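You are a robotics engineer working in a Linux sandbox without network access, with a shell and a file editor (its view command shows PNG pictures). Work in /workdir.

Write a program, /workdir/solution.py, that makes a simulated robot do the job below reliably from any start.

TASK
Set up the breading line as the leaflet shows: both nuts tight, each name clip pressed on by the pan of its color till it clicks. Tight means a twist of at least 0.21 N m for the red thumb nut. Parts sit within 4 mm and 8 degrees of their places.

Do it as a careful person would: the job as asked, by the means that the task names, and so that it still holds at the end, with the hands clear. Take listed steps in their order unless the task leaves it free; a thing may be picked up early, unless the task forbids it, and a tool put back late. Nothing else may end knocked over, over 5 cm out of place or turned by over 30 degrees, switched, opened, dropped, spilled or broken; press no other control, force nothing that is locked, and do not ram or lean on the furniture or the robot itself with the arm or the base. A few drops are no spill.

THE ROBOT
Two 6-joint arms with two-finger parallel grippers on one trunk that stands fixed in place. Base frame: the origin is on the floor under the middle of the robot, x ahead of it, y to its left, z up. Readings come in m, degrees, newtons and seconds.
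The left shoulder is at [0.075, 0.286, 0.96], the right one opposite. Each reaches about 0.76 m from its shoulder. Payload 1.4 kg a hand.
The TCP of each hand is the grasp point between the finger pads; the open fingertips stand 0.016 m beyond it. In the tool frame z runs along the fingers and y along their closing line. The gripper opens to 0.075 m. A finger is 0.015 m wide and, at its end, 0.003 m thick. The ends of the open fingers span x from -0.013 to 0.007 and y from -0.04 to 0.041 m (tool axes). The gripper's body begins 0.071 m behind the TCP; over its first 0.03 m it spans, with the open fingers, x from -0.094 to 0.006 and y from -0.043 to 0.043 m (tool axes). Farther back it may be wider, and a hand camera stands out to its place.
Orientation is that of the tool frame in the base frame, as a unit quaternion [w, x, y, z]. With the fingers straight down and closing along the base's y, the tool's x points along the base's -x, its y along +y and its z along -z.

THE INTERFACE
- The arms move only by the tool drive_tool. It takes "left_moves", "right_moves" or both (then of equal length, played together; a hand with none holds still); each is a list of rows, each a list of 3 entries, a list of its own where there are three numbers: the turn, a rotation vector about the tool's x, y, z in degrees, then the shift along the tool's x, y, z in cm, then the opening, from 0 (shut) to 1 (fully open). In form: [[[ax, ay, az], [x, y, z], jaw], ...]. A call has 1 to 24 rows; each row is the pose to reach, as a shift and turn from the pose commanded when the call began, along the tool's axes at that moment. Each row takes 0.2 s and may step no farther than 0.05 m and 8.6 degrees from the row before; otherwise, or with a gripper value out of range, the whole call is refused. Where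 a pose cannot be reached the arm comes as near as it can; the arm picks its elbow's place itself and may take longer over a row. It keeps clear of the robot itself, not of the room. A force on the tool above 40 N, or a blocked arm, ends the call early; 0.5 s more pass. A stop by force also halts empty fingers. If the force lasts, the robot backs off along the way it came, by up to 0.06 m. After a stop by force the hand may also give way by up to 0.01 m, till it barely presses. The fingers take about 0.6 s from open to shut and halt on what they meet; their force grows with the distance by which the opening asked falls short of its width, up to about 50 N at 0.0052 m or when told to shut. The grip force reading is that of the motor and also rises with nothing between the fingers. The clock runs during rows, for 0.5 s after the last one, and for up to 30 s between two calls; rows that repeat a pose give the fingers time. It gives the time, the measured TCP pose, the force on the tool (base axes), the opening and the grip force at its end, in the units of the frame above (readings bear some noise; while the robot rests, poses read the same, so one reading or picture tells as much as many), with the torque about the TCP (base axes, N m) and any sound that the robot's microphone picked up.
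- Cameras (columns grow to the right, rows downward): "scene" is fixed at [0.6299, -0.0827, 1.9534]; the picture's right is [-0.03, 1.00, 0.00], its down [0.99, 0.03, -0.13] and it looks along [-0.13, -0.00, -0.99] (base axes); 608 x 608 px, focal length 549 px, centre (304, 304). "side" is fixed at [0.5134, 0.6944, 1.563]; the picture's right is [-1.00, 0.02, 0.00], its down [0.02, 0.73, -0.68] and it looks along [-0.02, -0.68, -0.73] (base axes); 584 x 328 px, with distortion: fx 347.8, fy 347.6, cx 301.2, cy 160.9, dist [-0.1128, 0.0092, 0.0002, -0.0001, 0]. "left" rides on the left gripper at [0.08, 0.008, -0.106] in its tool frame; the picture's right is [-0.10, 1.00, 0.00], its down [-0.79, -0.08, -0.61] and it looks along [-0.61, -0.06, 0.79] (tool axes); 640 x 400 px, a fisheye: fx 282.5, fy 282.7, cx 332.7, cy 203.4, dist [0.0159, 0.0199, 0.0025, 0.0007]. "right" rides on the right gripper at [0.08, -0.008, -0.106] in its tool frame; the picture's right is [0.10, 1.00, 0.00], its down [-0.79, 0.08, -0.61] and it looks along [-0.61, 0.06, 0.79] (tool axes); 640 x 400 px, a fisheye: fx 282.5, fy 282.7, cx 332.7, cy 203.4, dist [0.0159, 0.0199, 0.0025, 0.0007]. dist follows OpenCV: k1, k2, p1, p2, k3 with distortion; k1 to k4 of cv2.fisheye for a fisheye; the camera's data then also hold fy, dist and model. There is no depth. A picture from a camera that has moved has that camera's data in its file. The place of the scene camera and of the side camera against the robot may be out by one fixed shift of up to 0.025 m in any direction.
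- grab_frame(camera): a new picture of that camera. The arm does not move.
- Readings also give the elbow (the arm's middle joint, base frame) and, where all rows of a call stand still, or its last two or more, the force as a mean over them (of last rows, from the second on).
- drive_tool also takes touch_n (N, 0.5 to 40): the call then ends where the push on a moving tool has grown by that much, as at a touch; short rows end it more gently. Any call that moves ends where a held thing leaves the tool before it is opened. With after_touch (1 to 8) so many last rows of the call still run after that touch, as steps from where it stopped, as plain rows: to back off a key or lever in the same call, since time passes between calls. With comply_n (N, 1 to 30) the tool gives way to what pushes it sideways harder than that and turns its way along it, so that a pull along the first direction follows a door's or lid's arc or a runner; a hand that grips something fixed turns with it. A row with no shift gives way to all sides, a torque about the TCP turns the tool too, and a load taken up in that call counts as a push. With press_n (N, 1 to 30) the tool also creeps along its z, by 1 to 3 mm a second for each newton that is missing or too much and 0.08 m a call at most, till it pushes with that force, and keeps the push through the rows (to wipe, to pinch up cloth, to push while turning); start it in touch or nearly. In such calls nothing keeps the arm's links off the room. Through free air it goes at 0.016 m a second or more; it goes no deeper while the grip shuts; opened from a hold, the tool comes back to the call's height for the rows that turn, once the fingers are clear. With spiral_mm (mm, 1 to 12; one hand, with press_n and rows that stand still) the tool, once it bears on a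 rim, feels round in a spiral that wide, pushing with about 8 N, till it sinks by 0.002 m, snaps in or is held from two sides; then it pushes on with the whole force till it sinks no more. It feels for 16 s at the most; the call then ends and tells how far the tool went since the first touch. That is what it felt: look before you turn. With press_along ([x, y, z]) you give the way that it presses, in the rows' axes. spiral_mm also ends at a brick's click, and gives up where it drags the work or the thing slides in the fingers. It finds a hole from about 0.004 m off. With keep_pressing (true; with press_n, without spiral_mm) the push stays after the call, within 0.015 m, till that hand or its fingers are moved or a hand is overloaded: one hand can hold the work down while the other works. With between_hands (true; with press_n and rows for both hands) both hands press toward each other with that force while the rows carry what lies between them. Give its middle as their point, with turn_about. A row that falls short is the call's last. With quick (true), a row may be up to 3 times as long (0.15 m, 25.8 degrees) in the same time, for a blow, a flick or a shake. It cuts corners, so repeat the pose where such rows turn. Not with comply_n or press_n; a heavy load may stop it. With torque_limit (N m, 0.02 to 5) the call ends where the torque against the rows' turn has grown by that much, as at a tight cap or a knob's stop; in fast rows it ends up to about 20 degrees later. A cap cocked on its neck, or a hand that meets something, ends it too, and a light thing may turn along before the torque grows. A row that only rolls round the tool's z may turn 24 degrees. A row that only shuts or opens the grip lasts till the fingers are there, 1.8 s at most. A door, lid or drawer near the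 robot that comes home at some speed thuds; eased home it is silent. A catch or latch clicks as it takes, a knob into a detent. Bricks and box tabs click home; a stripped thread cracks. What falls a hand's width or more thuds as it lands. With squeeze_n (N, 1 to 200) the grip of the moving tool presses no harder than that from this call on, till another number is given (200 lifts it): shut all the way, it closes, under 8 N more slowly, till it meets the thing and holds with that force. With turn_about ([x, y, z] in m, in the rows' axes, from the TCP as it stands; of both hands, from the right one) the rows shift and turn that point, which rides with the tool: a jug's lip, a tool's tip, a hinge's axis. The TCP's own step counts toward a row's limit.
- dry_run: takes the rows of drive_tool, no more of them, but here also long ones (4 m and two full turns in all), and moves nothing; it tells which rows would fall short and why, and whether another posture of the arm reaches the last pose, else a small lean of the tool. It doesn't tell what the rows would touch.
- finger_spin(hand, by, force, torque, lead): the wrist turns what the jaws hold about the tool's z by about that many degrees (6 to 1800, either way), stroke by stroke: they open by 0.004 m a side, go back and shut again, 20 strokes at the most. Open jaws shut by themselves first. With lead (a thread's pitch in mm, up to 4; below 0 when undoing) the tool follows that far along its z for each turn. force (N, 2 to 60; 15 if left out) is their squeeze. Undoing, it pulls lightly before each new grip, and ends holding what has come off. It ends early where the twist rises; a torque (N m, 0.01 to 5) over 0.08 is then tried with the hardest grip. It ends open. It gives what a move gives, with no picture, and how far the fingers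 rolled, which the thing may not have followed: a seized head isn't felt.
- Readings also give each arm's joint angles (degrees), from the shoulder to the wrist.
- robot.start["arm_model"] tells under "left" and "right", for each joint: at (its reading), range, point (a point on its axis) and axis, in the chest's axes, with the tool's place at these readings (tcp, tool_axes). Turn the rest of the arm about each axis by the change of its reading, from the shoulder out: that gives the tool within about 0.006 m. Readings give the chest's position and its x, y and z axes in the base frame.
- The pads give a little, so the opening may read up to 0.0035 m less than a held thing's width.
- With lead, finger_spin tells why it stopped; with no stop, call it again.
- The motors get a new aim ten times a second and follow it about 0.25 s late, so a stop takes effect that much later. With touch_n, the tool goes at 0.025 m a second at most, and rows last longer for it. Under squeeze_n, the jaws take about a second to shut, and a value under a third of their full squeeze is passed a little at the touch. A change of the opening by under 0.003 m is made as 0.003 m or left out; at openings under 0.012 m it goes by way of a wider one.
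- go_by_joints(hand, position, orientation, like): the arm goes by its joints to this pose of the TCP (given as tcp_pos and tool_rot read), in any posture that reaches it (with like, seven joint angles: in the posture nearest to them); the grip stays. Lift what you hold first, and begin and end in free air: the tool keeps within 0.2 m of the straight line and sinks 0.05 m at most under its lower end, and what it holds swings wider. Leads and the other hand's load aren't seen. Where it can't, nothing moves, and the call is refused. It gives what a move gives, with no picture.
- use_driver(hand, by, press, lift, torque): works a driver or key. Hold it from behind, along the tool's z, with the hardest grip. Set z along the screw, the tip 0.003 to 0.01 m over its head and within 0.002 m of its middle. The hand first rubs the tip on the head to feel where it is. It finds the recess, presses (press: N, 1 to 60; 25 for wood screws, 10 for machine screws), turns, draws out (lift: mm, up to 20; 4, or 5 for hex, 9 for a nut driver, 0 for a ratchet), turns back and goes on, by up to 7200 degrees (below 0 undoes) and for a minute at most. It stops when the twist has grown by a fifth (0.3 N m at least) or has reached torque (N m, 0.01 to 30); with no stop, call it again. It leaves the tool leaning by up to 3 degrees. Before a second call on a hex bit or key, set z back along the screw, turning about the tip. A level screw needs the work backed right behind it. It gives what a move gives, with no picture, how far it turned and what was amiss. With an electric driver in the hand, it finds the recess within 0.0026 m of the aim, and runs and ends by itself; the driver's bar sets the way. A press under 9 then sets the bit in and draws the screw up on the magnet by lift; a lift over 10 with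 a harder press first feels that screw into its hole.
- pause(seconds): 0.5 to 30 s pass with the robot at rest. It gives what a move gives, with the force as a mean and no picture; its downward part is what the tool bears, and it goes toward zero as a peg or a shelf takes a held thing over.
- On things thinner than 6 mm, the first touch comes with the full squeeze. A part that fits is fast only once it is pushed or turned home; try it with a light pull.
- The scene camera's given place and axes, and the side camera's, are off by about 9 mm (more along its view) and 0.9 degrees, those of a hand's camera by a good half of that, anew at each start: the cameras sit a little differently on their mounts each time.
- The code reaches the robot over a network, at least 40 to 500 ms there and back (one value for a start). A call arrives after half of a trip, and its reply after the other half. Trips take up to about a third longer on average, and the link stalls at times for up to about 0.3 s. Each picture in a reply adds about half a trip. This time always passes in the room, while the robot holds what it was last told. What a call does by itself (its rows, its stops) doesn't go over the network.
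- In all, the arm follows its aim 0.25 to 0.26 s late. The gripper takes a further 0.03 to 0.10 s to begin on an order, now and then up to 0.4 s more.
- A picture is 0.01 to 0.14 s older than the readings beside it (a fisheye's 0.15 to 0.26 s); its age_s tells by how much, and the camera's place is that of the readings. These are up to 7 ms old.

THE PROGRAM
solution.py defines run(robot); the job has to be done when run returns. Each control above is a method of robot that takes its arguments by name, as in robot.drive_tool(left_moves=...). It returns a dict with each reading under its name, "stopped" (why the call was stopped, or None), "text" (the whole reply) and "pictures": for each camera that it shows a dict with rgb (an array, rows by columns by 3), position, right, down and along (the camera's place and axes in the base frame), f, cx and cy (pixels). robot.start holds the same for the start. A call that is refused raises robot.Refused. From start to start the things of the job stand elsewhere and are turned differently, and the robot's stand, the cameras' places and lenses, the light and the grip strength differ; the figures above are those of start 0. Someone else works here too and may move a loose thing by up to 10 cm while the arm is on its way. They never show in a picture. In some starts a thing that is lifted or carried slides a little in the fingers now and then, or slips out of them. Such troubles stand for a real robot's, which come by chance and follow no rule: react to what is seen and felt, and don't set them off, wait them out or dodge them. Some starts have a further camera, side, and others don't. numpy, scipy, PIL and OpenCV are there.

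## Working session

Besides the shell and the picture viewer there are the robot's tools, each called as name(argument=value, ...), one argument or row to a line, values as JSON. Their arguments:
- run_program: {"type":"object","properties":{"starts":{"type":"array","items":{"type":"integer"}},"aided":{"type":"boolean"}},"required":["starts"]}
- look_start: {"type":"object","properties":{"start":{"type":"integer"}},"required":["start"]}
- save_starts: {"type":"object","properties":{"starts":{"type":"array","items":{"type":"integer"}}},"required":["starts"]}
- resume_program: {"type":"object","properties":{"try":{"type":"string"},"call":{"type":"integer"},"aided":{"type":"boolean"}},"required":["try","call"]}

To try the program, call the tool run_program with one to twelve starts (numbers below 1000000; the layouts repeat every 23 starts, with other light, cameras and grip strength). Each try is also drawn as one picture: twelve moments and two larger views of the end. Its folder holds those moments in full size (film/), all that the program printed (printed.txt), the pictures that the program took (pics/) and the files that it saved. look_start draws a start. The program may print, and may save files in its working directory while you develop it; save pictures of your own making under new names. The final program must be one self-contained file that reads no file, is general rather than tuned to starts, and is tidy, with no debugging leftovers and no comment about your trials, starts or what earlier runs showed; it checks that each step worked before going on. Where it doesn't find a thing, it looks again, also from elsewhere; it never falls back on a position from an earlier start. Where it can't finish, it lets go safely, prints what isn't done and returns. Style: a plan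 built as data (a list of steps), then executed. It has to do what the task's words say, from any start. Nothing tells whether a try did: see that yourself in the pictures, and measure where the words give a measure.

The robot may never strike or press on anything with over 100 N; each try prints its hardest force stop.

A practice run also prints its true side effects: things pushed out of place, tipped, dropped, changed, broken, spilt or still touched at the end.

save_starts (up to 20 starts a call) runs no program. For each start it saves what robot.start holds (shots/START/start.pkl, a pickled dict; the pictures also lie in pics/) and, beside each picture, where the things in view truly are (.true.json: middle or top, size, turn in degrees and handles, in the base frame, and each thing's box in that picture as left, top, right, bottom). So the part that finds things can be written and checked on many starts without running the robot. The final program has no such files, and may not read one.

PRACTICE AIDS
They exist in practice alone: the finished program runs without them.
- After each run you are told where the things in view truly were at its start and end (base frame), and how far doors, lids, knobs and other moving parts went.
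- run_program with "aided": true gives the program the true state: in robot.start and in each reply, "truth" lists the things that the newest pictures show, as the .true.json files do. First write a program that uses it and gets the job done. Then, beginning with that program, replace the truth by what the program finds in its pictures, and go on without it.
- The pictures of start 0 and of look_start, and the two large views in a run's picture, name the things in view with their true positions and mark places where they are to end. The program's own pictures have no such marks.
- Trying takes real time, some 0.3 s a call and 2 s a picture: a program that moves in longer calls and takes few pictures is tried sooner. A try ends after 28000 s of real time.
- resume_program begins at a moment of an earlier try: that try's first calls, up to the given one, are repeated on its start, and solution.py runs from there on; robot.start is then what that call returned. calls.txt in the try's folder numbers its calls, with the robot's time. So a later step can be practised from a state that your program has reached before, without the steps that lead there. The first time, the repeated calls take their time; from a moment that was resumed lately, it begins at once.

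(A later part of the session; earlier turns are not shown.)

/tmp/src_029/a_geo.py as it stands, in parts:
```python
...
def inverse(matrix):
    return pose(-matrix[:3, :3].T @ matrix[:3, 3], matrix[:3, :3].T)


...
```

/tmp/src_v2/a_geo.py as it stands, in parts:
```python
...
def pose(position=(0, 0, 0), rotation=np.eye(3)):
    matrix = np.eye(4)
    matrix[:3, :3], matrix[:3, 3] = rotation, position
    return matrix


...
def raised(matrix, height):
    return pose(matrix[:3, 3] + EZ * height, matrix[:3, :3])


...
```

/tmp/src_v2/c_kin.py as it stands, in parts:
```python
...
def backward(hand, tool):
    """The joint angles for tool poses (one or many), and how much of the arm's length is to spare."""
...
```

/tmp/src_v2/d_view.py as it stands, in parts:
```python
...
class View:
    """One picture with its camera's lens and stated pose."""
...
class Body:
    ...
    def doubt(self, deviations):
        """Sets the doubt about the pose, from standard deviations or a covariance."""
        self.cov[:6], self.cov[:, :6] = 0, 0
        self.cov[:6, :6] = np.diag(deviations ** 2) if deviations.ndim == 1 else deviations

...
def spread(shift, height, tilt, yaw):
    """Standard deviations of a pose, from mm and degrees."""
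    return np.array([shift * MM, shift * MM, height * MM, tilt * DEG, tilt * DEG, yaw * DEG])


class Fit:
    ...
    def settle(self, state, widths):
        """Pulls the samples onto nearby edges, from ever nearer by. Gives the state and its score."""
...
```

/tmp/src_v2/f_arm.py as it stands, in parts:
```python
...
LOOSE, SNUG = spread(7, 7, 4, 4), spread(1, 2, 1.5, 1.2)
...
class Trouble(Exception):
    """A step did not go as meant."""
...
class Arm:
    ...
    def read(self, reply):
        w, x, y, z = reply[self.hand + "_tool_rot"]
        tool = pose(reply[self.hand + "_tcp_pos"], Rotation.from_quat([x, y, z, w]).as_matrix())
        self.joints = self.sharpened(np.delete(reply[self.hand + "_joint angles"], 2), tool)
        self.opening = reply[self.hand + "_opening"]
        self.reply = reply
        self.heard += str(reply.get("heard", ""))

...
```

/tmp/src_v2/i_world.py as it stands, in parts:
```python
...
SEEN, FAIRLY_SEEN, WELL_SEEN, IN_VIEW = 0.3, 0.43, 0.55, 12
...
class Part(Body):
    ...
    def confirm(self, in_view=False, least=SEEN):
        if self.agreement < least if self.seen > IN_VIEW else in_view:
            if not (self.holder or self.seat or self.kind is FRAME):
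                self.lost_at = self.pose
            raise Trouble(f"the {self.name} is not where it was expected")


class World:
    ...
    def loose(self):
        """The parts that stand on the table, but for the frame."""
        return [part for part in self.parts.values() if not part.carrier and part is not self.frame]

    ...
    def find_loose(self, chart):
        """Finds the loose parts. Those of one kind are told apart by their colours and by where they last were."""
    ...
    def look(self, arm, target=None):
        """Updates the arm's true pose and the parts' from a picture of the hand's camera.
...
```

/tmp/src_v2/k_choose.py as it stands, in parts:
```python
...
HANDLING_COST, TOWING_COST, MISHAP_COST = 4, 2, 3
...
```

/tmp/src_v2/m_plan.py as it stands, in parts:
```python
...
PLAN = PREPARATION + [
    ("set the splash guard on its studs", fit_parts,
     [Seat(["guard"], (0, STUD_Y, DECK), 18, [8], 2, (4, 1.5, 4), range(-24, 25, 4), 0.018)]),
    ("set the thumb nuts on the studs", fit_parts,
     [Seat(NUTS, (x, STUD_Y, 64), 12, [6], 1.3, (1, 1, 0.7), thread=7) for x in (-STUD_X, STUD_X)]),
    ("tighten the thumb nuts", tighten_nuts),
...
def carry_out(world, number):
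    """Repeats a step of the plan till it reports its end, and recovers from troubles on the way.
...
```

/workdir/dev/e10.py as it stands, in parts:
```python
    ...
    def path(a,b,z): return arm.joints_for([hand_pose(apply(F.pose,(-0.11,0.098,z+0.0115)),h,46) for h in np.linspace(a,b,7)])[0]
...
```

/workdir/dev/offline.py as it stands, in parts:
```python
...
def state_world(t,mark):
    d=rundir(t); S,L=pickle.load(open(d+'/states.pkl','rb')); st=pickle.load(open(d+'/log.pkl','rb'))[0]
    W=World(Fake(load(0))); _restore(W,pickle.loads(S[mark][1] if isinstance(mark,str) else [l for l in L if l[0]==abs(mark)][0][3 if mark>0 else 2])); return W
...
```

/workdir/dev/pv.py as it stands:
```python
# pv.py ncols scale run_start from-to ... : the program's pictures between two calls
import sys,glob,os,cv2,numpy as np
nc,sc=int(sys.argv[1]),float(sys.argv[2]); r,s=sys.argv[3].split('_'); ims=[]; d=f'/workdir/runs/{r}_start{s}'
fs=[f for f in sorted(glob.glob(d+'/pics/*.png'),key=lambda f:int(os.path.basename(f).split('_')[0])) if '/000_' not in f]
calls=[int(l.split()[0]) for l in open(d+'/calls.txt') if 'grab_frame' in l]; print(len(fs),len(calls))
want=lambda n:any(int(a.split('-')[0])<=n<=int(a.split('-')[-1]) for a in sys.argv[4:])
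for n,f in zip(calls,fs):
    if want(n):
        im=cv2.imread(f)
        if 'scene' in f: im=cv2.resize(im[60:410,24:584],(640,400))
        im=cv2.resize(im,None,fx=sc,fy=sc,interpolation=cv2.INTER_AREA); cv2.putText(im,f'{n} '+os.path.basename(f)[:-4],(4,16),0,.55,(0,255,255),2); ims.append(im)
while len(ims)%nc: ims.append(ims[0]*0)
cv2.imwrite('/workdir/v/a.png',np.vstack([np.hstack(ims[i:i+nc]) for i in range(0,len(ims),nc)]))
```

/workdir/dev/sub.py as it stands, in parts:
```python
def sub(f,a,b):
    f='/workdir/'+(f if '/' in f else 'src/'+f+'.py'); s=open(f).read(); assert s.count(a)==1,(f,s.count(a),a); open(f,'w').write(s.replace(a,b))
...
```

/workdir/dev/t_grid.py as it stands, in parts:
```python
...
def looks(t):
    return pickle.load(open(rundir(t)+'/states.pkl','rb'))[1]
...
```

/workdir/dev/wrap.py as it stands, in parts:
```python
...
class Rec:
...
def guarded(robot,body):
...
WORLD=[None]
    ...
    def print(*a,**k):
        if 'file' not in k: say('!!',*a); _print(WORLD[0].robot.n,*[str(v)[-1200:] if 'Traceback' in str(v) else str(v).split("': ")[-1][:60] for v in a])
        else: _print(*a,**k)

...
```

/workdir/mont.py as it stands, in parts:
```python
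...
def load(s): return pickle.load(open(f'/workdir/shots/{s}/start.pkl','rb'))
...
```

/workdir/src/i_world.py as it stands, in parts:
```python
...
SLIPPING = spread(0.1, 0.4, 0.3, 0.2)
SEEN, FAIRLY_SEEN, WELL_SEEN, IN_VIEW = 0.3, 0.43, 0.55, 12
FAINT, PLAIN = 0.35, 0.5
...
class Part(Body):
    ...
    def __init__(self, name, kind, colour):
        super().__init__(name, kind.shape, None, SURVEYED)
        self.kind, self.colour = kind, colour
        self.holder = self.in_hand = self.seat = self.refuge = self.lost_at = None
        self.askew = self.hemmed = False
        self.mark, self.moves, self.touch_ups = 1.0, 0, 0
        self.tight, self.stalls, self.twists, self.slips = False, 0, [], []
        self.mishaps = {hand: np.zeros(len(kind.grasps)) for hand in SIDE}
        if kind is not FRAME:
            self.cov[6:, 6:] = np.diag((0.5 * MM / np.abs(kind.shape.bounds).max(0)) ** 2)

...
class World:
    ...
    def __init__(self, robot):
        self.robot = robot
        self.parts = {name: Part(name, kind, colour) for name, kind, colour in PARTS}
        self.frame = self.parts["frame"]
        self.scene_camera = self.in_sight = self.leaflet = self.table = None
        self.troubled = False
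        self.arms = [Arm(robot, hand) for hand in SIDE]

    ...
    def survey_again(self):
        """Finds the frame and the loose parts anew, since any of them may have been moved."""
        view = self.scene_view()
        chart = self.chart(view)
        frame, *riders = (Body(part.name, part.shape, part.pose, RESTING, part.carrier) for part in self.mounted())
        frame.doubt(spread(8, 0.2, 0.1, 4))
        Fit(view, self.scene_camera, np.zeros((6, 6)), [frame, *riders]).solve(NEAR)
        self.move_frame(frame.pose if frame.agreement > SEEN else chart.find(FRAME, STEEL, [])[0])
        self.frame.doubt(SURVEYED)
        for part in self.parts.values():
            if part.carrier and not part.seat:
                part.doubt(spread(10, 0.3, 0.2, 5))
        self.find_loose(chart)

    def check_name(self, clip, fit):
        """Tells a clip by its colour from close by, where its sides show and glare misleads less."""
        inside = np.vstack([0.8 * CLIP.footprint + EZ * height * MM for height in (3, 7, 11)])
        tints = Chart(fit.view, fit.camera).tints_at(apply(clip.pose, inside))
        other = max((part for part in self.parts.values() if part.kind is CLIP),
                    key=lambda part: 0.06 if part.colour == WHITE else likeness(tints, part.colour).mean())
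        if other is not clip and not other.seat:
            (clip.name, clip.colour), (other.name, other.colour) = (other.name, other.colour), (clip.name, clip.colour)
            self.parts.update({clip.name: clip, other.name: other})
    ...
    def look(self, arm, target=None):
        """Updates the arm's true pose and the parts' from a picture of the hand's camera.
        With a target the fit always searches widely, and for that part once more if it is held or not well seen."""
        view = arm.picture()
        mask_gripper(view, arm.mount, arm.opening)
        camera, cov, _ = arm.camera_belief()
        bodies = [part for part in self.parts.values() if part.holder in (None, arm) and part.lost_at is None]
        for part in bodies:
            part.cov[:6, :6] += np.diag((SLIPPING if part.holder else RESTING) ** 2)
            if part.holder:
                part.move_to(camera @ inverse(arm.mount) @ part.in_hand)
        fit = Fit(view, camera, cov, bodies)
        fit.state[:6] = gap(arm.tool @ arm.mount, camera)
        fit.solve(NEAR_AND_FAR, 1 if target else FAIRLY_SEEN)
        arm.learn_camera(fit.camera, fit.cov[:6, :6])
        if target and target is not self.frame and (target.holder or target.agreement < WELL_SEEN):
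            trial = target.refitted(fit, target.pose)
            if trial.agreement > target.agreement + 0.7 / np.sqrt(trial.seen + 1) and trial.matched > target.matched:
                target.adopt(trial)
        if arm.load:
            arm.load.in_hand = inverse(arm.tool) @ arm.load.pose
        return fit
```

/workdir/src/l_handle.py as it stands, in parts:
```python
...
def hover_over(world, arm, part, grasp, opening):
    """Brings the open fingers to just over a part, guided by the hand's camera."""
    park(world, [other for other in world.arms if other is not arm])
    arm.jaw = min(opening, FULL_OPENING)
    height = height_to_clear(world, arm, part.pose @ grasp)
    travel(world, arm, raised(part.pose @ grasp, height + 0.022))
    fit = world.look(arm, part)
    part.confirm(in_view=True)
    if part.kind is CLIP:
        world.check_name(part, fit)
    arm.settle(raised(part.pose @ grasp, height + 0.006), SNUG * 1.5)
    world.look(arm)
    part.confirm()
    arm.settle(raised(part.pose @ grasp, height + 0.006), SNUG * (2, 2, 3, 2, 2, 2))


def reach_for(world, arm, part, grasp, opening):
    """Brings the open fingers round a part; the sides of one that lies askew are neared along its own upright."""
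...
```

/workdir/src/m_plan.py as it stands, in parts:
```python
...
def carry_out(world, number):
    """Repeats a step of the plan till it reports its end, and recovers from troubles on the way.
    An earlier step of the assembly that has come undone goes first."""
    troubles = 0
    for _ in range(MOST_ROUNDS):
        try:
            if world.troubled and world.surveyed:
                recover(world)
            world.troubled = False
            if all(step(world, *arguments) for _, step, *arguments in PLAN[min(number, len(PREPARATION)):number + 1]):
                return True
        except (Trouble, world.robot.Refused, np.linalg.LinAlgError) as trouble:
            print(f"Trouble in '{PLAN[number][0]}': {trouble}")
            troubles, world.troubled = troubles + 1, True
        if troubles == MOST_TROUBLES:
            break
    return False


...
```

```bash
cd /workdir && python - <<'EOF'
import pickle,numpy as np
O=pickle.load(open('/tmp/looks.pkl','rb'))
for d,r in O.items():
    al={}
    for n,h,P in r:
        for k,(s,m,car,hold,lost,p) in P.items():
            if k!='frame' and not(car or hold or lost) and s>20 and m/s<.17: al.setdefault(k,[]).append('%d:%.2f/%d'%(n,m/s,s))
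    if al: print(d,{k:(len(v),v[:3]) for k,v in al.items()})
EOF
cat dev/sub.py; cat dev/offline.py; cat dev/t_park.py
```

```text
035_start22 {'egg clip': (1, ['48:0.13/55'])}
037_start33 {'nut 2': (1, ['46:0.01/53'])}
038_start101 {'starch clip': (1, ['187:0.01/71']), 'yellow pan': (1, ['275:0.07/50'])}
038_start103 {'bridge 1': (25, ['29:0.05/71', '31:0.05/73', '34:0.06/63'])}
042_start123 {'white pan': (9, ['840:0.04/263', '849:0.04/322', '857:0.16/118'])}
042_start133 {'guard': (5, ['17:0.14/43', '98:0.17/63', '147:0.07/46'])}
044_start142 {'nut 2': (2, ['224:0.01/23', '228:0.01/24'])}
044_start143 {'cup': (16, ['17:0.14/58', '141:0.17/36', '143:0.15/36'])}
045_start146 {'egg clip': (1, ['226:0.06/22'])}
045_start148 {'orange pan': (2, ['29:0.02/151', '32:0.02/147']), 'nut 1': (1, ['32:0.13/58'])}
050_start317 {'crumbs clip': (1, ['74:0.03/73'])}
058_start1021 {'nut 2': (1, ['285:0.02/58'])}
def sub(f,a,b):
    f='/workdir/'+(f if '/' in f else 'src/'+f+'.py'); s=open(f).read(); assert s.count(a)==1,(f,s.count(a),a); open(f,'w').write(s.replace(a,b))
def between(f,a,z,b):
    f='/workdir/'+(f if '/' in f else 'src/'+f+'.py'); s=open(f).read(); i=s.index(a); j=s.index(z,i) if z else len(s); open(f,'w').write(s[:i]+b+s[j:])
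exec(open('/workdir/dev/env.py').read())
LEAF=pickle.load(open('/workdir/leaf.pkl','rb'))
def truth_world(s):
    st=load(s); R=Fake(st); W=World(R); th=truth(s)
    for p in W.parts.values():
        o=[o for o in th if o['name']==tname(p.name)][0]; th.remove(o); p.pose=true_pose(o)
    W.leaflet=LEAF[s%23]
    return W
def _restore(world,st):
    arms={a.hand:a for a in world.arms}; vars(world).update(st['world'])
    for n,d in st['parts'].items():
        p=world.parts[n]; vars(p).update(d); p.holder=arms.get(p.holder); p.seat=None if p.seat is None else SEATS[p.seat]
    for h,d in st['arms'].items():
        a=arms[h]; vars(a).update(d); a.load=world.parts.get(a.load)
def rundir(t): return glob.glob(f'/workdir/runs/{t}*')[0]
def state_world(t,mark):
    d=rundir(t); S,L=pickle.load(open(d+'/states.pkl','rb')); st=pickle.load(open(d+'/log.pkl','rb'))[0]
    W=World(Fake(load(0))); _restore(W,pickle.loads(S[mark][1] if isinstance(mark,str) else [l for l in L if l[0]==abs(mark)][0][3 if mark>0 else 2])); return W
def pictures(t,n0=None):
    d=rundir(t); st,log=pickle.load(open(d+'/log.pkl','rb')); total=len(open(d+'/calls.txt').read().strip().split('\n')); n=total-sum(l[0]!='note' for l in log); P={}
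    for name,k,r in log:
        if name=='note': continue
        n+=1
        if name=='grab_frame': P[n]=list(r['pictures'].values())[0]; P[n]['rgb']=cv2.imdecode(P[n]['rgb'],1)
    return P
exec(open('/workdir/dev/offline.py').read())
def sim(s):
    W=truth_world(s); W.outline_table(); out=[]
    for rnd in range(20):
        fixed=[]; done=False
        while tow:=choose_tow(W,fixed):
            if not tow.blockers:
                out.append('TOW %.0f->%.0f'%(W.frame.pose[0,3]*1e3,tow.frames[-1][0,3]*1e3)); W.move_frame(tow.frames[-1]); done=True; break
            stuck=None
            for part in tow.blockers:
                seats=np.min([seat_costs(W,seat,tow.frames[-1]) for seat in SEATS if part.name in seat.names],0); picks=pick_costs(W,part)
                way=way_by_spot(W,part,picks,seats,tow)
                if not np.isfinite(way.cost): stuck=part; break
                txt=part.name[:5]
                if part.kind is GUARD:
                    keep=DECK_SPOTS.pop(GUARD); w2=way_by_spot(W,part,picks,seats,tow); DECK_SPOTS[GUARD]=keep
                    rel=inverse(W.frame.pose)@way.spot
                    txt+='[%.1f %s | table %.1f %s]'%(way.cost,'deck %.0f,%.0f'%tuple(rel[:2,3]/MM) if rel[2,3]>.01 else 'table',w2.cost,'' if w2.spot is None else '%.2f,%.2f,%.0f d%.2f'%(*w2.spot[:2,3],yaw_of(w2.spot),length((w2.spot-part.pose)[:2,3])))
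                out.append(txt); part.pose=way.spot; part.moves+=1; part.carrier='frame' if way.spot[2,3]>TABLE+.01 else None
            if not stuck: done=True; break
            fixed.append(stuck)
        if not done: break
    print(s,'table',W.table.ravel(),*out,flush=True)
for s in map(int,sys.argv[1:]): sim(s)
```

```bash
cd /workdir && grep -H "move .* clip .* h1 .*seat" runs/0[345]*/trace.txt | cut -c6-110; echo; grep -h "move .* clip .* seat" runs/0[45]*/trace.txt | awk '{print $7,$8}' | sort | uniq -c | sort -k1nr | head -20; grep -n "steepness" src/*.py
```

```text
038_start102/trace.txt: 568 1227s move egg clip right p35 h1 t15 cost 6.0 seat
038_start102/trace.txt: 657 1399s move starch clip right p28 h1 t0 cost 5.2 seat
038_start102/trace.txt: 788 1650s move starch clip right p28 h1 t0 cost 2.5 seat
038_start102/trace.txt:1027 2049s move egg clip right p28 h1 t0 cost 2.7 seat
038_start102/trace.txt:1375 2588s move egg clip right p28 h1 t0 cost 5.3 seat
038_start102/trace.txt:1733 3149s move egg clip right p28 h1 t0 cost 8.3 seat
042_start117/trace.txt:1168 3238s move egg clip left p0 h1 t0 cost 4.7 seat
056_start351/trace.txt:2094 5052s move crumbs clip right p28 h1 t0 cost 4.7 seat
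056_start354/trace.txt:1454 3849s move starch clip left p-12 h1 t0 cost 4.8 seat
056_start354/trace.txt:1482 3915s move starch clip left p-12 h1 t0 cost 5.1 seat

     35 p10 h0
     19 p0 h0
     17 p20 h0
     16 p28 h0
      6 p-25 h0
      4 p35 h0
      2 p-12 h1
      1 p-12 h0
      1 p0 h1
      1 p28 h1
src/k_choose.py:89:    return kind.any_turn((costs + seat.prices[:, None]).min(1)) + seat.steepness
src/k_choose.py:173:    steepness = (np.maximum(np.array(STROKE_PITCHES) - 32, 0) / 6) ** 2
src/k_choose.py:174:    return means + 0.3 * ends + 55 / spans + steepness[:, None, None], first[:, 0], spans
src/k_choose.py:186:        costs += kind.costs + seat.steepness
src/m_plan.py:21:        self.steepness = (np.maximum(self.kind.pitches - 28 - max(leans) / 2.5, 0) / 6) ** 2
```

```bash
cd /workdir && export OMP_NUM_THREADS=1 OPENBLAS_NUM_THREADS=1 && python - <<'EOF'
exec(open('/workdir/dev/sub.py').read())
sub('m_plan','''        self.steepness = (np.maximum(self.kind.pitches - 28 - max(leans) / 2.5, 0) / 6) ** 2
''','''        # A steep hand sees little of the seat, and a part that is held by its ends sits askew.
        self.grasp_costs = (np.maximum(self.kind.pitches - 28 - max(leans) / 2.5, 0) / 6) ** 2
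        self.grasp_costs += 2 * HANDLING_COST * (self.kind.widths > 0.05)
''')
sub('k_choose','.min(1)) + seat.steepness','.min(1)) + seat.grasp_costs')
sub('k_choose','kind.costs + seat.steepness','kind.costs + seat.grasp_costs')
sub('i_world','SEEN, FAIRLY_SEEN, WELL_SEEN, IN_VIEW = 0.3, 0.43, 0.55, 12','GONE, SEEN, FAIRLY_SEEN, WELL_SEEN, IN_VIEW = 0.17, 0.3, 0.43, 0.55, 12')
sub('i_world','self.mark, self.moves, self.touch_ups = 1.0, 0, 0','self.mark, self.moves, self.touch_ups, self.absences = 1.0, 0, 0, 0')
sub('i_world','''        self.troubled = False
''','''        self.troubled, self.strayed = False, None
''')
sub('i_world','''                part.doubt(spread(10, 0.3, 0.2, 5))
        self.find_loose(chart)
''','''                part.doubt(spread(10, 0.3, 0.2, 5))
        self.find_loose(chart)
        self.strayed = None

    def note_strays(self, fit):
        """Notes a loose part whose place a picture shows to be empty, since no move is safe till it is found."""
        for part in self.loose():
            if not self.strayed and part in fit.bodies and part.seen > 20 and part.agreement < GONE:
                part.absences += 1
                self.strayed = part if part.absences <= 2 else None
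''')
sub('i_world','''            arm.load.in_hand = inverse(arm.tool) @ arm.load.pose
        return fit
''','''            arm.load.in_hand = inverse(arm.tool) @ arm.load.pose
        self.note_strays(fit)
        return fit
''')
sub('l_handle','''    world.look(arm)
    part.confirm()
    arm.settle(raised(part.pose @ grasp, height + 0.006), SNUG * (2, 2, 3, 2, 2, 2))
''','''    world.look(arm)
    part.confirm()
    if world.strayed:
        raise Trouble(f"the {world.strayed.name} has left its place")
    arm.settle(raised(part.pose @ grasp, height + 0.006), SNUG * (2, 2, 3, 2, 2, 2))
''')
sub('m_plan','if world.troubled and world.surveyed:','if world.surveyed and (world.troubled or world.strayed):')
EOF
awk 'length>120{print FILENAME": "FNR}' src/*.py; cat dev/env.py | head -30; cat dev/mk.py; cat dev/short.py
```

```text
import pickle,json,glob,sys,time,os
for _f in [f[9:] for f in sorted(glob.glob('/workdir/src/*.py'))]+['dev/models.py']: exec(compile(open('/workdir/'+_f).read(),_f,'exec'))
def wrap(d,p=360): return (d+p/2)%p-p/2
np.set_printoptions(suppress=True,precision=2,linewidth=220)
def load(s): return pickle.load(open(f'/workdir/shots/{s}/start.pkl','rb'))
def truth(s):
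    out={}
    for c in ('scene','side','left','right'):
        try: t=json.load(open(f'/workdir/shots/{s}/pics/000_{c}.true.json'))['things']
        except FileNotFoundError: continue
        for o in t: out[(o['name'],tuple(o['centre']))]=o
    return [o for o in out.values() if o['name'] in KIND]
def toolpose(d,h):
    q=d[h+'_tool_rot']; return pose(d[h+'_tcp_pos'],Rotation.from_quat([q[1],q[2],q[3],q[0]]).as_matrix())
def g6(v): return np.r_[v[:3]/MM,v[3:]/DEG]
def draw(fit,sc=2,rot=True,gamma=0.8):
    im=cv2.resize((255*(fit.view.rgb/255.)**gamma).astype('u1'),None,fx=sc,fy=sc,interpolation=cv2.INTER_CUBIC)
    if len(fit.owner)>=10:
        px=fit.linearise(fit.state)[0]
        for p,m in zip(px,getattr(fit,'match',np.zeros(len(px)))):
            cv2.circle(im,tuple(int(v) for v in ((p+.5)*sc-.5)*8),6,(0,255,0) if m>0.3 else (255,0,255),-1,cv2.LINE_AA,3)
    return im[::-1,::-1].copy() if rot and fit.view.fisheye else im
def sheet(ims,nc,out='/workdir/v/a.png'):
    h=max(i.shape[0] for i in ims);w=max(i.shape[1] for i in ims)
    ims=[cv2.copyMakeBorder(i,0,h-i.shape[0],0,w-i.shape[1],0) for i in ims]
    while len(ims)%nc: ims.append(np.zeros_like(ims[0]))
    cv2.imwrite(out,np.vstack([np.hstack(ims[i:i+nc]) for i in range(0,len(ims),nc)])[...,::-1])
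def rough_mask(view,tool,opening):
    cam=inverse(view.stated)@tool
    g=opening/2/MM
# usage: mk.py script [try mark]
import sys,glob,pickle,base64,zlib
src=''.join(open(f).read() for f in sorted(glob.glob('/workdir/src/*.py')))
extra=''
if len(sys.argv)>2:
    d=glob.glob(f'/workdir/runs/{sys.argv[2]}*')[0]; S,L=pickle.load(open(d+'/states.pkl','rb')); n,st=S[sys.argv[3]] if not sys.argv[3].isdigit() else [(l[0],l[3]) for l in L if l[0]==int(sys.argv[3])][0]
    extra=f"CALL0={n}\nRESUME={base64.b64encode(zlib.compress(st))!r}\n"; print('resume',d.split('/')[-1],'call',n)
open('/workdir/solution.py','w').write(src+'\n'+extra+open('/workdir/dev/wrap.py').read()+open(sys.argv[1]).read())
compile(open('/workdir/solution.py').read(),'s','exec')
LAST=6; MOST_TROUBLES=2
def body(world):
    first=0 if "RESUME" not in globals() else 4 if world.seated() else 3
    for k in range(len(PLAN))[first:globals().get('LAST',99)]:
        if not carry_out(world,k): print('NOT DONE',PLAN[k][0]); break
    say(clock(world),'end')
def run(robot): guarded(robot,body)
```

```bash
cd /workdir && export OMP_NUM_THREADS=1 OPENBLAS_NUM_THREADS=1 && cat dev/t_slips.py; for f in runs/0[3-5]*/trace.txt; do grep -H -A14 "STOP.*left the tool" $f | grep -E "STOP|hunt|NOT|cannot|nowhere" | cut -c6-190; done | head -70
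```

```text
import pickle,glob,sys,numpy as np
for d in sorted(glob.glob('/workdir/runs/0[2-9]*')):
    if len(sys.argv)>1 and d.split('/')[-1]<sys.argv[1]: continue
    try: tr=open(d+'/trace.txt').read().split('\n')
    except FileNotFoundError: continue
    for k,l in enumerate(tr):
        if 'STOP' in l and 'left the tool' in l:
            mv=[m for m in tr[:k] if ' move ' in m or 'screw_down nut' in m or 'tow_frame' in m][-1]
            if 'move' not in mv: continue
            n=int(l.split()[2]); st,log=pickle.load(open(d+'/log.pkl','rb')); log=[x for x in log if x[0]!='note']; n0=len(open(d+'/calls.txt').read().strip().split('\n'))-len(log)
            h='left' if '(left' in l else 'right'; r=log[n-n0-1][2]; name=mv.split('move ')[1].split(' '+h)[0].rstrip(' 12').split()
            T=next((x[2]['truth'] for x in log[n-n0:] if x[0]=='grab_frame' and x[1]['camera']=='scene' and x[2].get('truth')),[])
            o=[o for o in T if all(w in o['name'] for w in name)]; o=min(o,key=lambda o:np.linalg.norm(np.array(o['centre'][:2])-r[h+'_tcp_pos'][:2])) if o else None
            print(d.split('/')[-1],n,mv.split('move ')[1][:60],'|',l[l.find('row'):][:7],'of',len(log[n-n0-1][1].get(h+'_moves',[])),'calls since',n-int(mv.split()[0]),r[h+'_tcp_pos'],o and (o['centre'],o['tilt']))
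035_start7/trace.txt:!! STOP 209 stopped in row 7 (left hand): the held thing left the tool; the commanded pose is now the 
038_start104/trace.txt:!! STOP 1485 stopped in row 8 (right hand): the held thing left the tool; the commanded pose is now the
042_start121/trace.txt:!! STOP 525 stopped in row 21 (right hand): the held thing left the tool; the commanded pose is now th
042_start121/trace.txt:!! STOP 750 stopped in row 21 (right hand): the held thing left the tool; the commanded pose is now th
042_start121/trace.txt:!! STOP 957 stopped in row 8 (right hand): the held thing left the tool; the commanded pose is now the
042_start123/trace.txt:!! STOP 831 stopped in row 22 (left hand): the held thing left the tool; the commanded pose is now the
042_start124/trace.txt:!! STOP 923 stopped in row 15 (right hand): the held thing left the tool; the commanded pose is now th
044_start142/trace.txt:!! STOP 191 stopped in row 8 (left hand): the held thing left the tool; the commanded pose is now the 
044_start142/trace.txt- 197  479s hunt guard
044_start142/trace.txt- 202  505s   hunt -> guard (-199 46 z67 yaw84 tilt104) TRUE(-198 47 z66 yaw84 tilt106)
044_start142/trace.txt-!! Trouble in 'set the splash guard on its studs': the guard lies where it cannot be taken
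045_start141/trace.txt:!! STOP 453 stopped in row 7 (left hand): the held thing left the tool; the commanded pose is now the 
045_start141/trace.txt- 459  973s hunt white pan
045_start141/trace.txt- 463  986s   hunt -> white pan (-219 129 z27 yaw-178 tilt0) TRUE(-218 129 z25 yaw2 tilt0)
050_start318/trace.txt:!! STOP 1060 stopped in row 2 (left hand): the held thing left the tool; the commanded pose is now the 
056_start345/trace.txt:!! STOP 983 stopped in row 16 (left hand): the held thing left the tool; the commanded pose is now the
056_start345/trace.txt- 989 2435s hunt yellow pan
056_start345/trace.txt- 993 2448s   hunt -> yellow pan (-259 257 z26 yaw-98 tilt0) TRUE(-256 253 z25 yaw-98 tilt0)
056_start350/trace.txt:!! STOP 681 stopped in row 18 (left hand): the held thing left the tool; the commanded pose is now the
056_start350/trace.txt:!! STOP 704 stopped in row 18 (left hand): the held thing left the tool; the commanded pose is now the
056_start350/trace.txt:!! STOP 807 stopped in row 1 (right hand): the held thing left the tool; the commanded pose is now the
056_start351/trace.txt:!! STOP 741 stopped in row 4 (right hand): the held thing left the tool; the commanded pose is now the
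```

```bash
cd /workdir && export OMP_NUM_THREADS=1 OPENBLAS_NUM_THREADS=1 && time timeout 200 python dev/t_slips.py 2>&1 | cut -c1-220; grep -H -c "" runs/057*/printed.txt | tr '\n' ' ' | cut -c1-10; grep -H "Trouble" runs/057*/printed.txt runs/056*/printed.txt | cut -c6-150 | sed 's/printed.txt:Trouble in//' | uniq | head -50
```

```text
029_start17 320 orange pan left p35 h2 t0 cost 1.4 seat | row 21  of 24 calls since 16 [0.5797, 0.24, 0.8837] ([0.579, 0.255, 0.826], 0)
035_start7 209 orange pan left p35 h13 t0 cost 2.5 seat | row 7 ( of 24 calls since 10 [0.4098, 0.2131, 0.8873] ([0.412, 0.294, 0.765], 0)
Traceback (most recent call last):
  File "/workdir/dev/t_slips.py", line 10, in <module>
    n=int(l.split()[2]); st,log=pickle.load(open(d+'/log.pkl','rb')); log=[x for x in log if x[0]!='note']; n0=len(open(d+'/calls.txt').read().strip().split('\n'))-len(log)
                                            ~~~~^^^^^^^^^^^^^^^^^^^
FileNotFoundError: [Errno 2] No such file or directory: '/workdir/runs/038_start104/log.pkl'
runs/057_s
057_start1013/ 'set the thumb nuts on the studs': the left arm was stopped: out of reach
057_start1013/ 'set the thumb nuts on the studs': the nut 1 is nowhere to be seen
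057_start1014/ 'bring the frame within reach': the right arm was stopped: stopped in row 8 (right hand): the held thing lef
057_start1014/ 'bring the frame within reach': the guard lies where it cannot be taken
057_start1014/ 'bring the frame within reach': the guard is nowhere to be seen
057_start1014/ 'bring the frame within reach': the guard lies where it cannot be taken
057_start1016/ 'lay the grids in their pans': the sifting grid cannot be put down the way it is held
057_start1018/ 'hang the pans in the frame': something is in the way of the left hand
057_start1019/ 'set the thumb nuts on the studs': the nut 2 is not where it was expected
057_start1020/ 'set the splash guard on its studs': the guard does not go onto its seat
057_start1021/ 'set the splash guard on its studs': the guard is not where it was expected
057_start1021/ 'set the splash guard on its studs': the guard is nowhere to be seen
057_start1021/ 'set the splash guard on its studs': the guard lies where it cannot be taken
057_start1021/ 'set the splash guard on its studs': the guard is nowhere to be seen
057_start1021/ 'set the splash guard on its studs': the guard lies where it cannot be taken
057_start1021/ 'set the splash guard on its studs': the guard is nowhere to be seen
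057_start1022/ 'bring the frame within reach': the starch clip is not where it was expected
057_start1023/ 'bring the frame within reach': the frame is not where it was expected
057_start1023/ 'set the splash guard on its studs': the guard does not go onto its seat
real	0m0.358s
user	0m0.217s
sys	0m0.084s
```

```bash
cd /workdir && python - <<'EOF'
import glob
for f in sorted(glob.glob('/workdir/runs/0[2-6]*/trace.txt')):
    tr=open(f).read().split('\n')
    for k,l in enumerate(tr):
        if l.startswith('!! STOP') and 'left the tool' in l:
            mv=[m for m in tr[:k] if ' move ' in m or 'screw_down nut' in m or 'tow_frame' in m]
            print(f.split('/')[-2],l.split()[2],mv[-1][:70] if mv else '', 'moves before',sum(' move ' in m for m in mv))
EOF
python dev/pv.py 4 0.5 070_1030 1-1 >/dev/null 2>&1; ls runs/070_start1030/pics | grep scene.png; ls runs/057_start1020/pics | grep scene.png;  ls runs/057_start1023/pics | grep scene.png; grep -c "next_offset" runs/056*/trace.txt | tr '\n' ' '
```

```text
035_start7 209  199  503s move orange pan left p35 h13 t0 cost 2.5 seat moves before 6
038_start104 1485 1465 2630s move draining grid right p20 h2 t0 cost 3.0 seat moves before 20
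042_start121 525  455 1119s screw_down nut 1 moves before 11
042_start121 750  673 1766s screw_down nut 2 moves before 11
042_start121 957  942 2504s move yellow pan right p28 h13 t0 cost 2.1 seat moves before 16
042_start123 831  816 2068s move white pan left p10 h2 t0 cost 0.6 seat moves before 9
042_start124 923  852 2217s screw_down nut 2 moves before 9
044_start142 191  176  430s move guard left p28 h3 t0 cost 3.1 seat moves before 6
045_start141 453  440  932s move white pan left p28 h2 t0 cost 1.0 seat moves before 10
050_start318 1060  995 2481s screw_down nut 1 moves before 12
056_start345 983  959 2364s move yellow pan left p54 h11 t0 cost 12.9 spot 0.64 0.24 0. moves before 14
056_start350 681  670 1834s screw_down nut 1 moves before 10
056_start350 704  688 1881s screw_down nut 1 moves before 10
056_start350 807  733 2013s screw_down nut 2 moves before 10
056_start351 741  676 1906s screw_down nut 2 moves before 11
000_scene.png
013_scene.png
591_scene.png
runs/056_start345/trace.txt:1 runs/056_start346/trace.txt:5 runs/056_start347/trace.txt:19 runs/056_start350/trace.txt:8 runs/056_start351/trace.txt:85 runs/056_start353/trace.txt:4 runs/056_start354/trace.txt:11 runs/056_start356/trace.txt:1 runs/056_start357/trace.txt:1 runs/056_start358/trace.txt:16 runs/056_start360/trace.txt:1 runs/056_start362/trace.txt:3 ls: cannot access 'runs/057_start1020/pics': No such file or directory
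ls: cannot access 'runs/057_start1023/pics': No such file or directory
```

```bash
cd /workdir && cat > /tmp/first.py <<'EOF'
_mv0=move
def move(w,*a):
    if w.robot.n>105: raise Exception('enough')
    _mv0(w,*a)
def body(world):
    for k in range(4):
        if not carry_out(world,k): print('NOT DONE',PLAN[k][0]); break
def run(robot):
    guarded(robot,body); print(WORLD[0].parts['orange pan'].pose[:2,3]*1000)
EOF
python dev/mk.py /tmp/first.py
```

```text
(no output)
```

run_program(
  starts=[1027],
  aided=true,
)

```text
start 1027: the program ran to its end; ended at 378 s after 115 calls; force stops 0; side effects: none; picture: runs/072_start1027/film.png
truly, at the start (base frame, m): breading frame middle [0.724, 0.034, 0.778], turned -88.0 degrees; white breading pan middle [0.55, 0.325, 0.765], turned 0.0 degrees; yellow breading pan middle [0.719, 0.358, 0.765], turned -132.0 degrees; orange breading pan middle [0.414, 0.343, 0.765], turned -172.0 degrees; sifting grid middle [0.782, -0.291, 0.761], turned -97.0 degrees; draining grid middle [0.576, -0.404, 0.761], turned -103.0 degrees; drip bridge middle [0.594, -0.269, 0.755], turned 68.0 degrees; drip bridge middle [0.423, -0.301, 0.755], turned -162.0 degrees; fork cup middle [0.488, -0.503, 0.782], turned -94.0 degrees; splash guard middle [0.443, 0.0, 0.777], turned -90.0 degrees; starch name clip middle [0.373, 0.077, 0.747], turned 13.0 degrees; egg name clip middle [0.529, -0.034, 0.747], turned -52.0 degrees; crumbs name clip middle [0.39, -0.092, 0.747], turned 102.0 degrees; red thumb nut middle [0.515, 0.153, 0.748], turned -147.0 degrees; red thumb nut middle [0.493, -0.16, 0.748], turned 177.0 degrees
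truly, at the end (base frame, m): breading frame middle [0.652, 0.048, 0.778], turned -78.0 degrees; white breading pan middle [0.55, 0.325, 0.765], turned 0.0 degrees; yellow breading pan middle [0.719, 0.358, 0.765], turned -132.0 degrees; orange breading pan middle [0.414, 0.343, 0.765], turned -172.0 degrees; sifting grid middle [0.782, -0.291, 0.761], turned -97.0 degrees; draining grid middle [0.576, -0.404, 0.761], turned -103.0 degrees; drip bridge middle [0.594, -0.269, 0.755], turned 68.0 degrees; drip bridge middle [0.423, -0.301, 0.755], turned -162.0 degrees; fork cup middle [0.488, -0.503, 0.782], turned -94.0 degrees; splash guard middle [0.443, 0.0, 0.777], turned -90.0 degrees; starch name clip middle [0.373, 0.077, 0.747], turned 13.0 degrees; egg name clip middle [0.372, 0.0, 0.747], turned -90.0 degrees; crumbs name clip middle [0.39, -0.092, 0.747], turned 102.0 degrees; red thumb nut middle [0.425, 0.198, 0.748], turned -131.0 degrees; red thumb nut middle [0.48, -0.253, 0.748], turned 163.0 degrees
115 ution.py", line 2577, in body
    if not carry_out(world,k):
115 [409.7 336.2]
```

```bash
cd /workdir; cp /tmp/solution_v2.py solution.py; grep -E " move |tow_frame" runs/072_start1027/trace.txt | cut -c1-110; python dev/pv.py 5 0.42 070_1027 44 49 63-65 72-115 && cp v/a.png v/b.png; python dev/pv.py 5 0.42 072_1027 42-49 60-115
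```

```text
  24  113s move nut 2 left p10 h10 t0 cost 16.1 spot 0.42 0.19 0.74
  43  178s move egg clip right p20 h1 t0 cost 10.7 spot 0.37 -0.01 0.74
  65  237s tow_frame left p46 h0 from 0.718 0.054 -87 to 0.634 0.062 -79
  92  298s   tow_frame -> 0.641 0.068 -78.3 0.67 TRUE 0.645 0.075 -78
  92  298s move nut 1 right p10 h1 t0 cost 5.3 spot 0.48 -0.26 0.74
287 287
33 33
```

View /workdir/v/b.png

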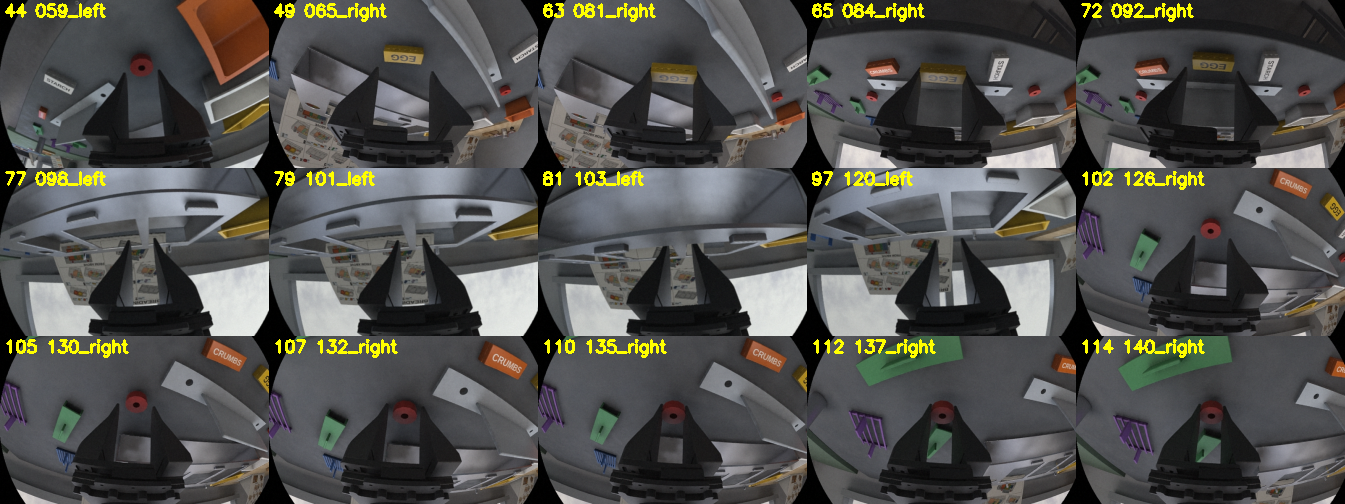

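View /workdir/v/a.png

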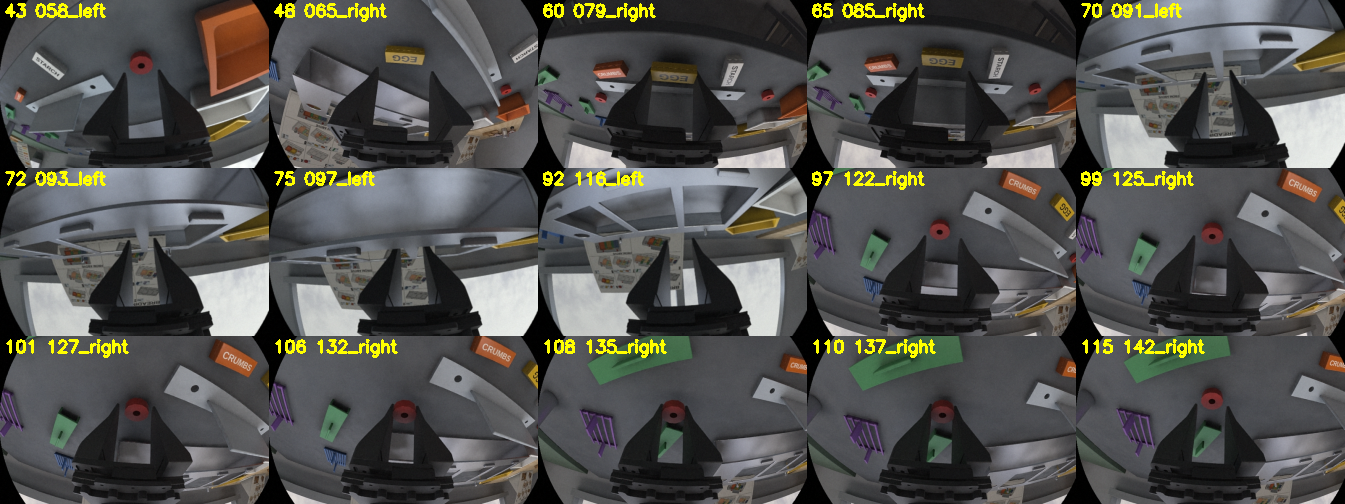

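```bash
cd /workdir && export OMP_NUM_THREADS=1 OPENBLAS_NUM_THREADS=1 && cat > dev/_t.py <<'EOF'
exec(open('/workdir/dev/offline.py').read())
d='/workdir/runs/070_start1027'
fs=[f for f in sorted(glob.glob(d+'/pics/*.png'),key=lambda f:int(os.path.basename(f).split('_')[0])) if '/000_' not in f]
calls=[int(l.split()[0]) for l in open(d+'/calls.txt') if 'grab_frame' in l]; F=dict(zip(calls,fs))
def pic(n): return dict(json.load(open(F[n][:-3]+'json')),rgb=cv2.imread(F[n])[...,::-1])
for st,n in ((48,49),(48,51),(65,72),(43,44)):
    W=state_world('072_start1027',st); h=F[n].split('_')[-1][:-4]; arm=[a for a in W.arms if a.hand==h][0]; p=pic(n)
    W.robot.grab_frame=lambda camera:dict(pictures={camera:p})
    arm.joints=backward(h,View(p).stated@inverse(arm.stated_mount))[0]
    W.look(arm,W.frame); o=W.parts['orange pan']; print(n,h,'%.2f/%d'%(o.agreement,o.seen),W.strayed and W.strayed.name)
EOF
python dev/_t.py
```

```text
49 right 0.07/95 orange pan
51 right 0.09/91 orange pan
72 right 0.09/80 orange pan
44 left 0.87/129 None
```

```bash
cd /workdir && cat src/*.py > solution.py && cp solution.py /tmp/solution_v3.py && rm -rf /tmp/src_v3 && cp -r src /tmp/src_v3 && python -c "import solution" && rm -rf __pycache__ && diff /tmp/solution_v2.py solution.py
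```

```text
1049c1049
< SEEN, FAIRLY_SEEN, WELL_SEEN, IN_VIEW = 0.3, 0.43, 0.55, 12
---
> GONE, SEEN, FAIRLY_SEEN, WELL_SEEN, IN_VIEW = 0.17, 0.3, 0.43, 0.55, 12
1062c1062
<         self.mark, self.moves, self.touch_ups = 1.0, 0, 0
---
>         self.mark, self.moves, self.touch_ups, self.absences = 1.0, 0, 0, 0
1132c1132
<         self.troubled = False
---
>         self.troubled, self.strayed = False, None
1246a1247,1254
>         self.strayed = None
> 
>     def note_strays(self, fit):
>         """Notes a loose part whose place a picture shows to be empty, since no move is safe till it is found."""
>         for part in self.loose():
>             if not self.strayed and part in fit.bodies and part.seen > 20 and part.agreement < GONE:
>                 part.absences += 1
>                 self.strayed = part if part.absences <= 2 else None
1279a1288
>         self.note_strays(fit)
1508c1517
<     return kind.any_turn((costs + seat.prices[:, None]).min(1)) + seat.steepness
---
>     return kind.any_turn((costs + seat.prices[:, None]).min(1)) + seat.grasp_costs
1605c1614
<         costs += kind.costs + seat.steepness
---
>         costs += kind.costs + seat.grasp_costs
1745a1755,1756
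>     if world.strayed:
>         raise Trouble(f"the {world.strayed.name} has left its place")
2113c2124,2126
<         self.steepness = (np.maximum(self.kind.pitches - 28 - max(leans) / 2.5, 0) / 6) ** 2
---
>         # A steep hand sees little of the seat, and a part that is held by its ends sits askew.
>         self.grasp_costs = (np.maximum(self.kind.pitches - 28 - max(leans) / 2.5, 0) / 6) ** 2
>         self.grasp_costs += 2 * HANDLING_COST * (self.kind.widths > 0.05)
2390c2403
<             if world.troubled and world.surveyed:
---
>             if world.surveyed and (world.troubled or world.strayed):
```

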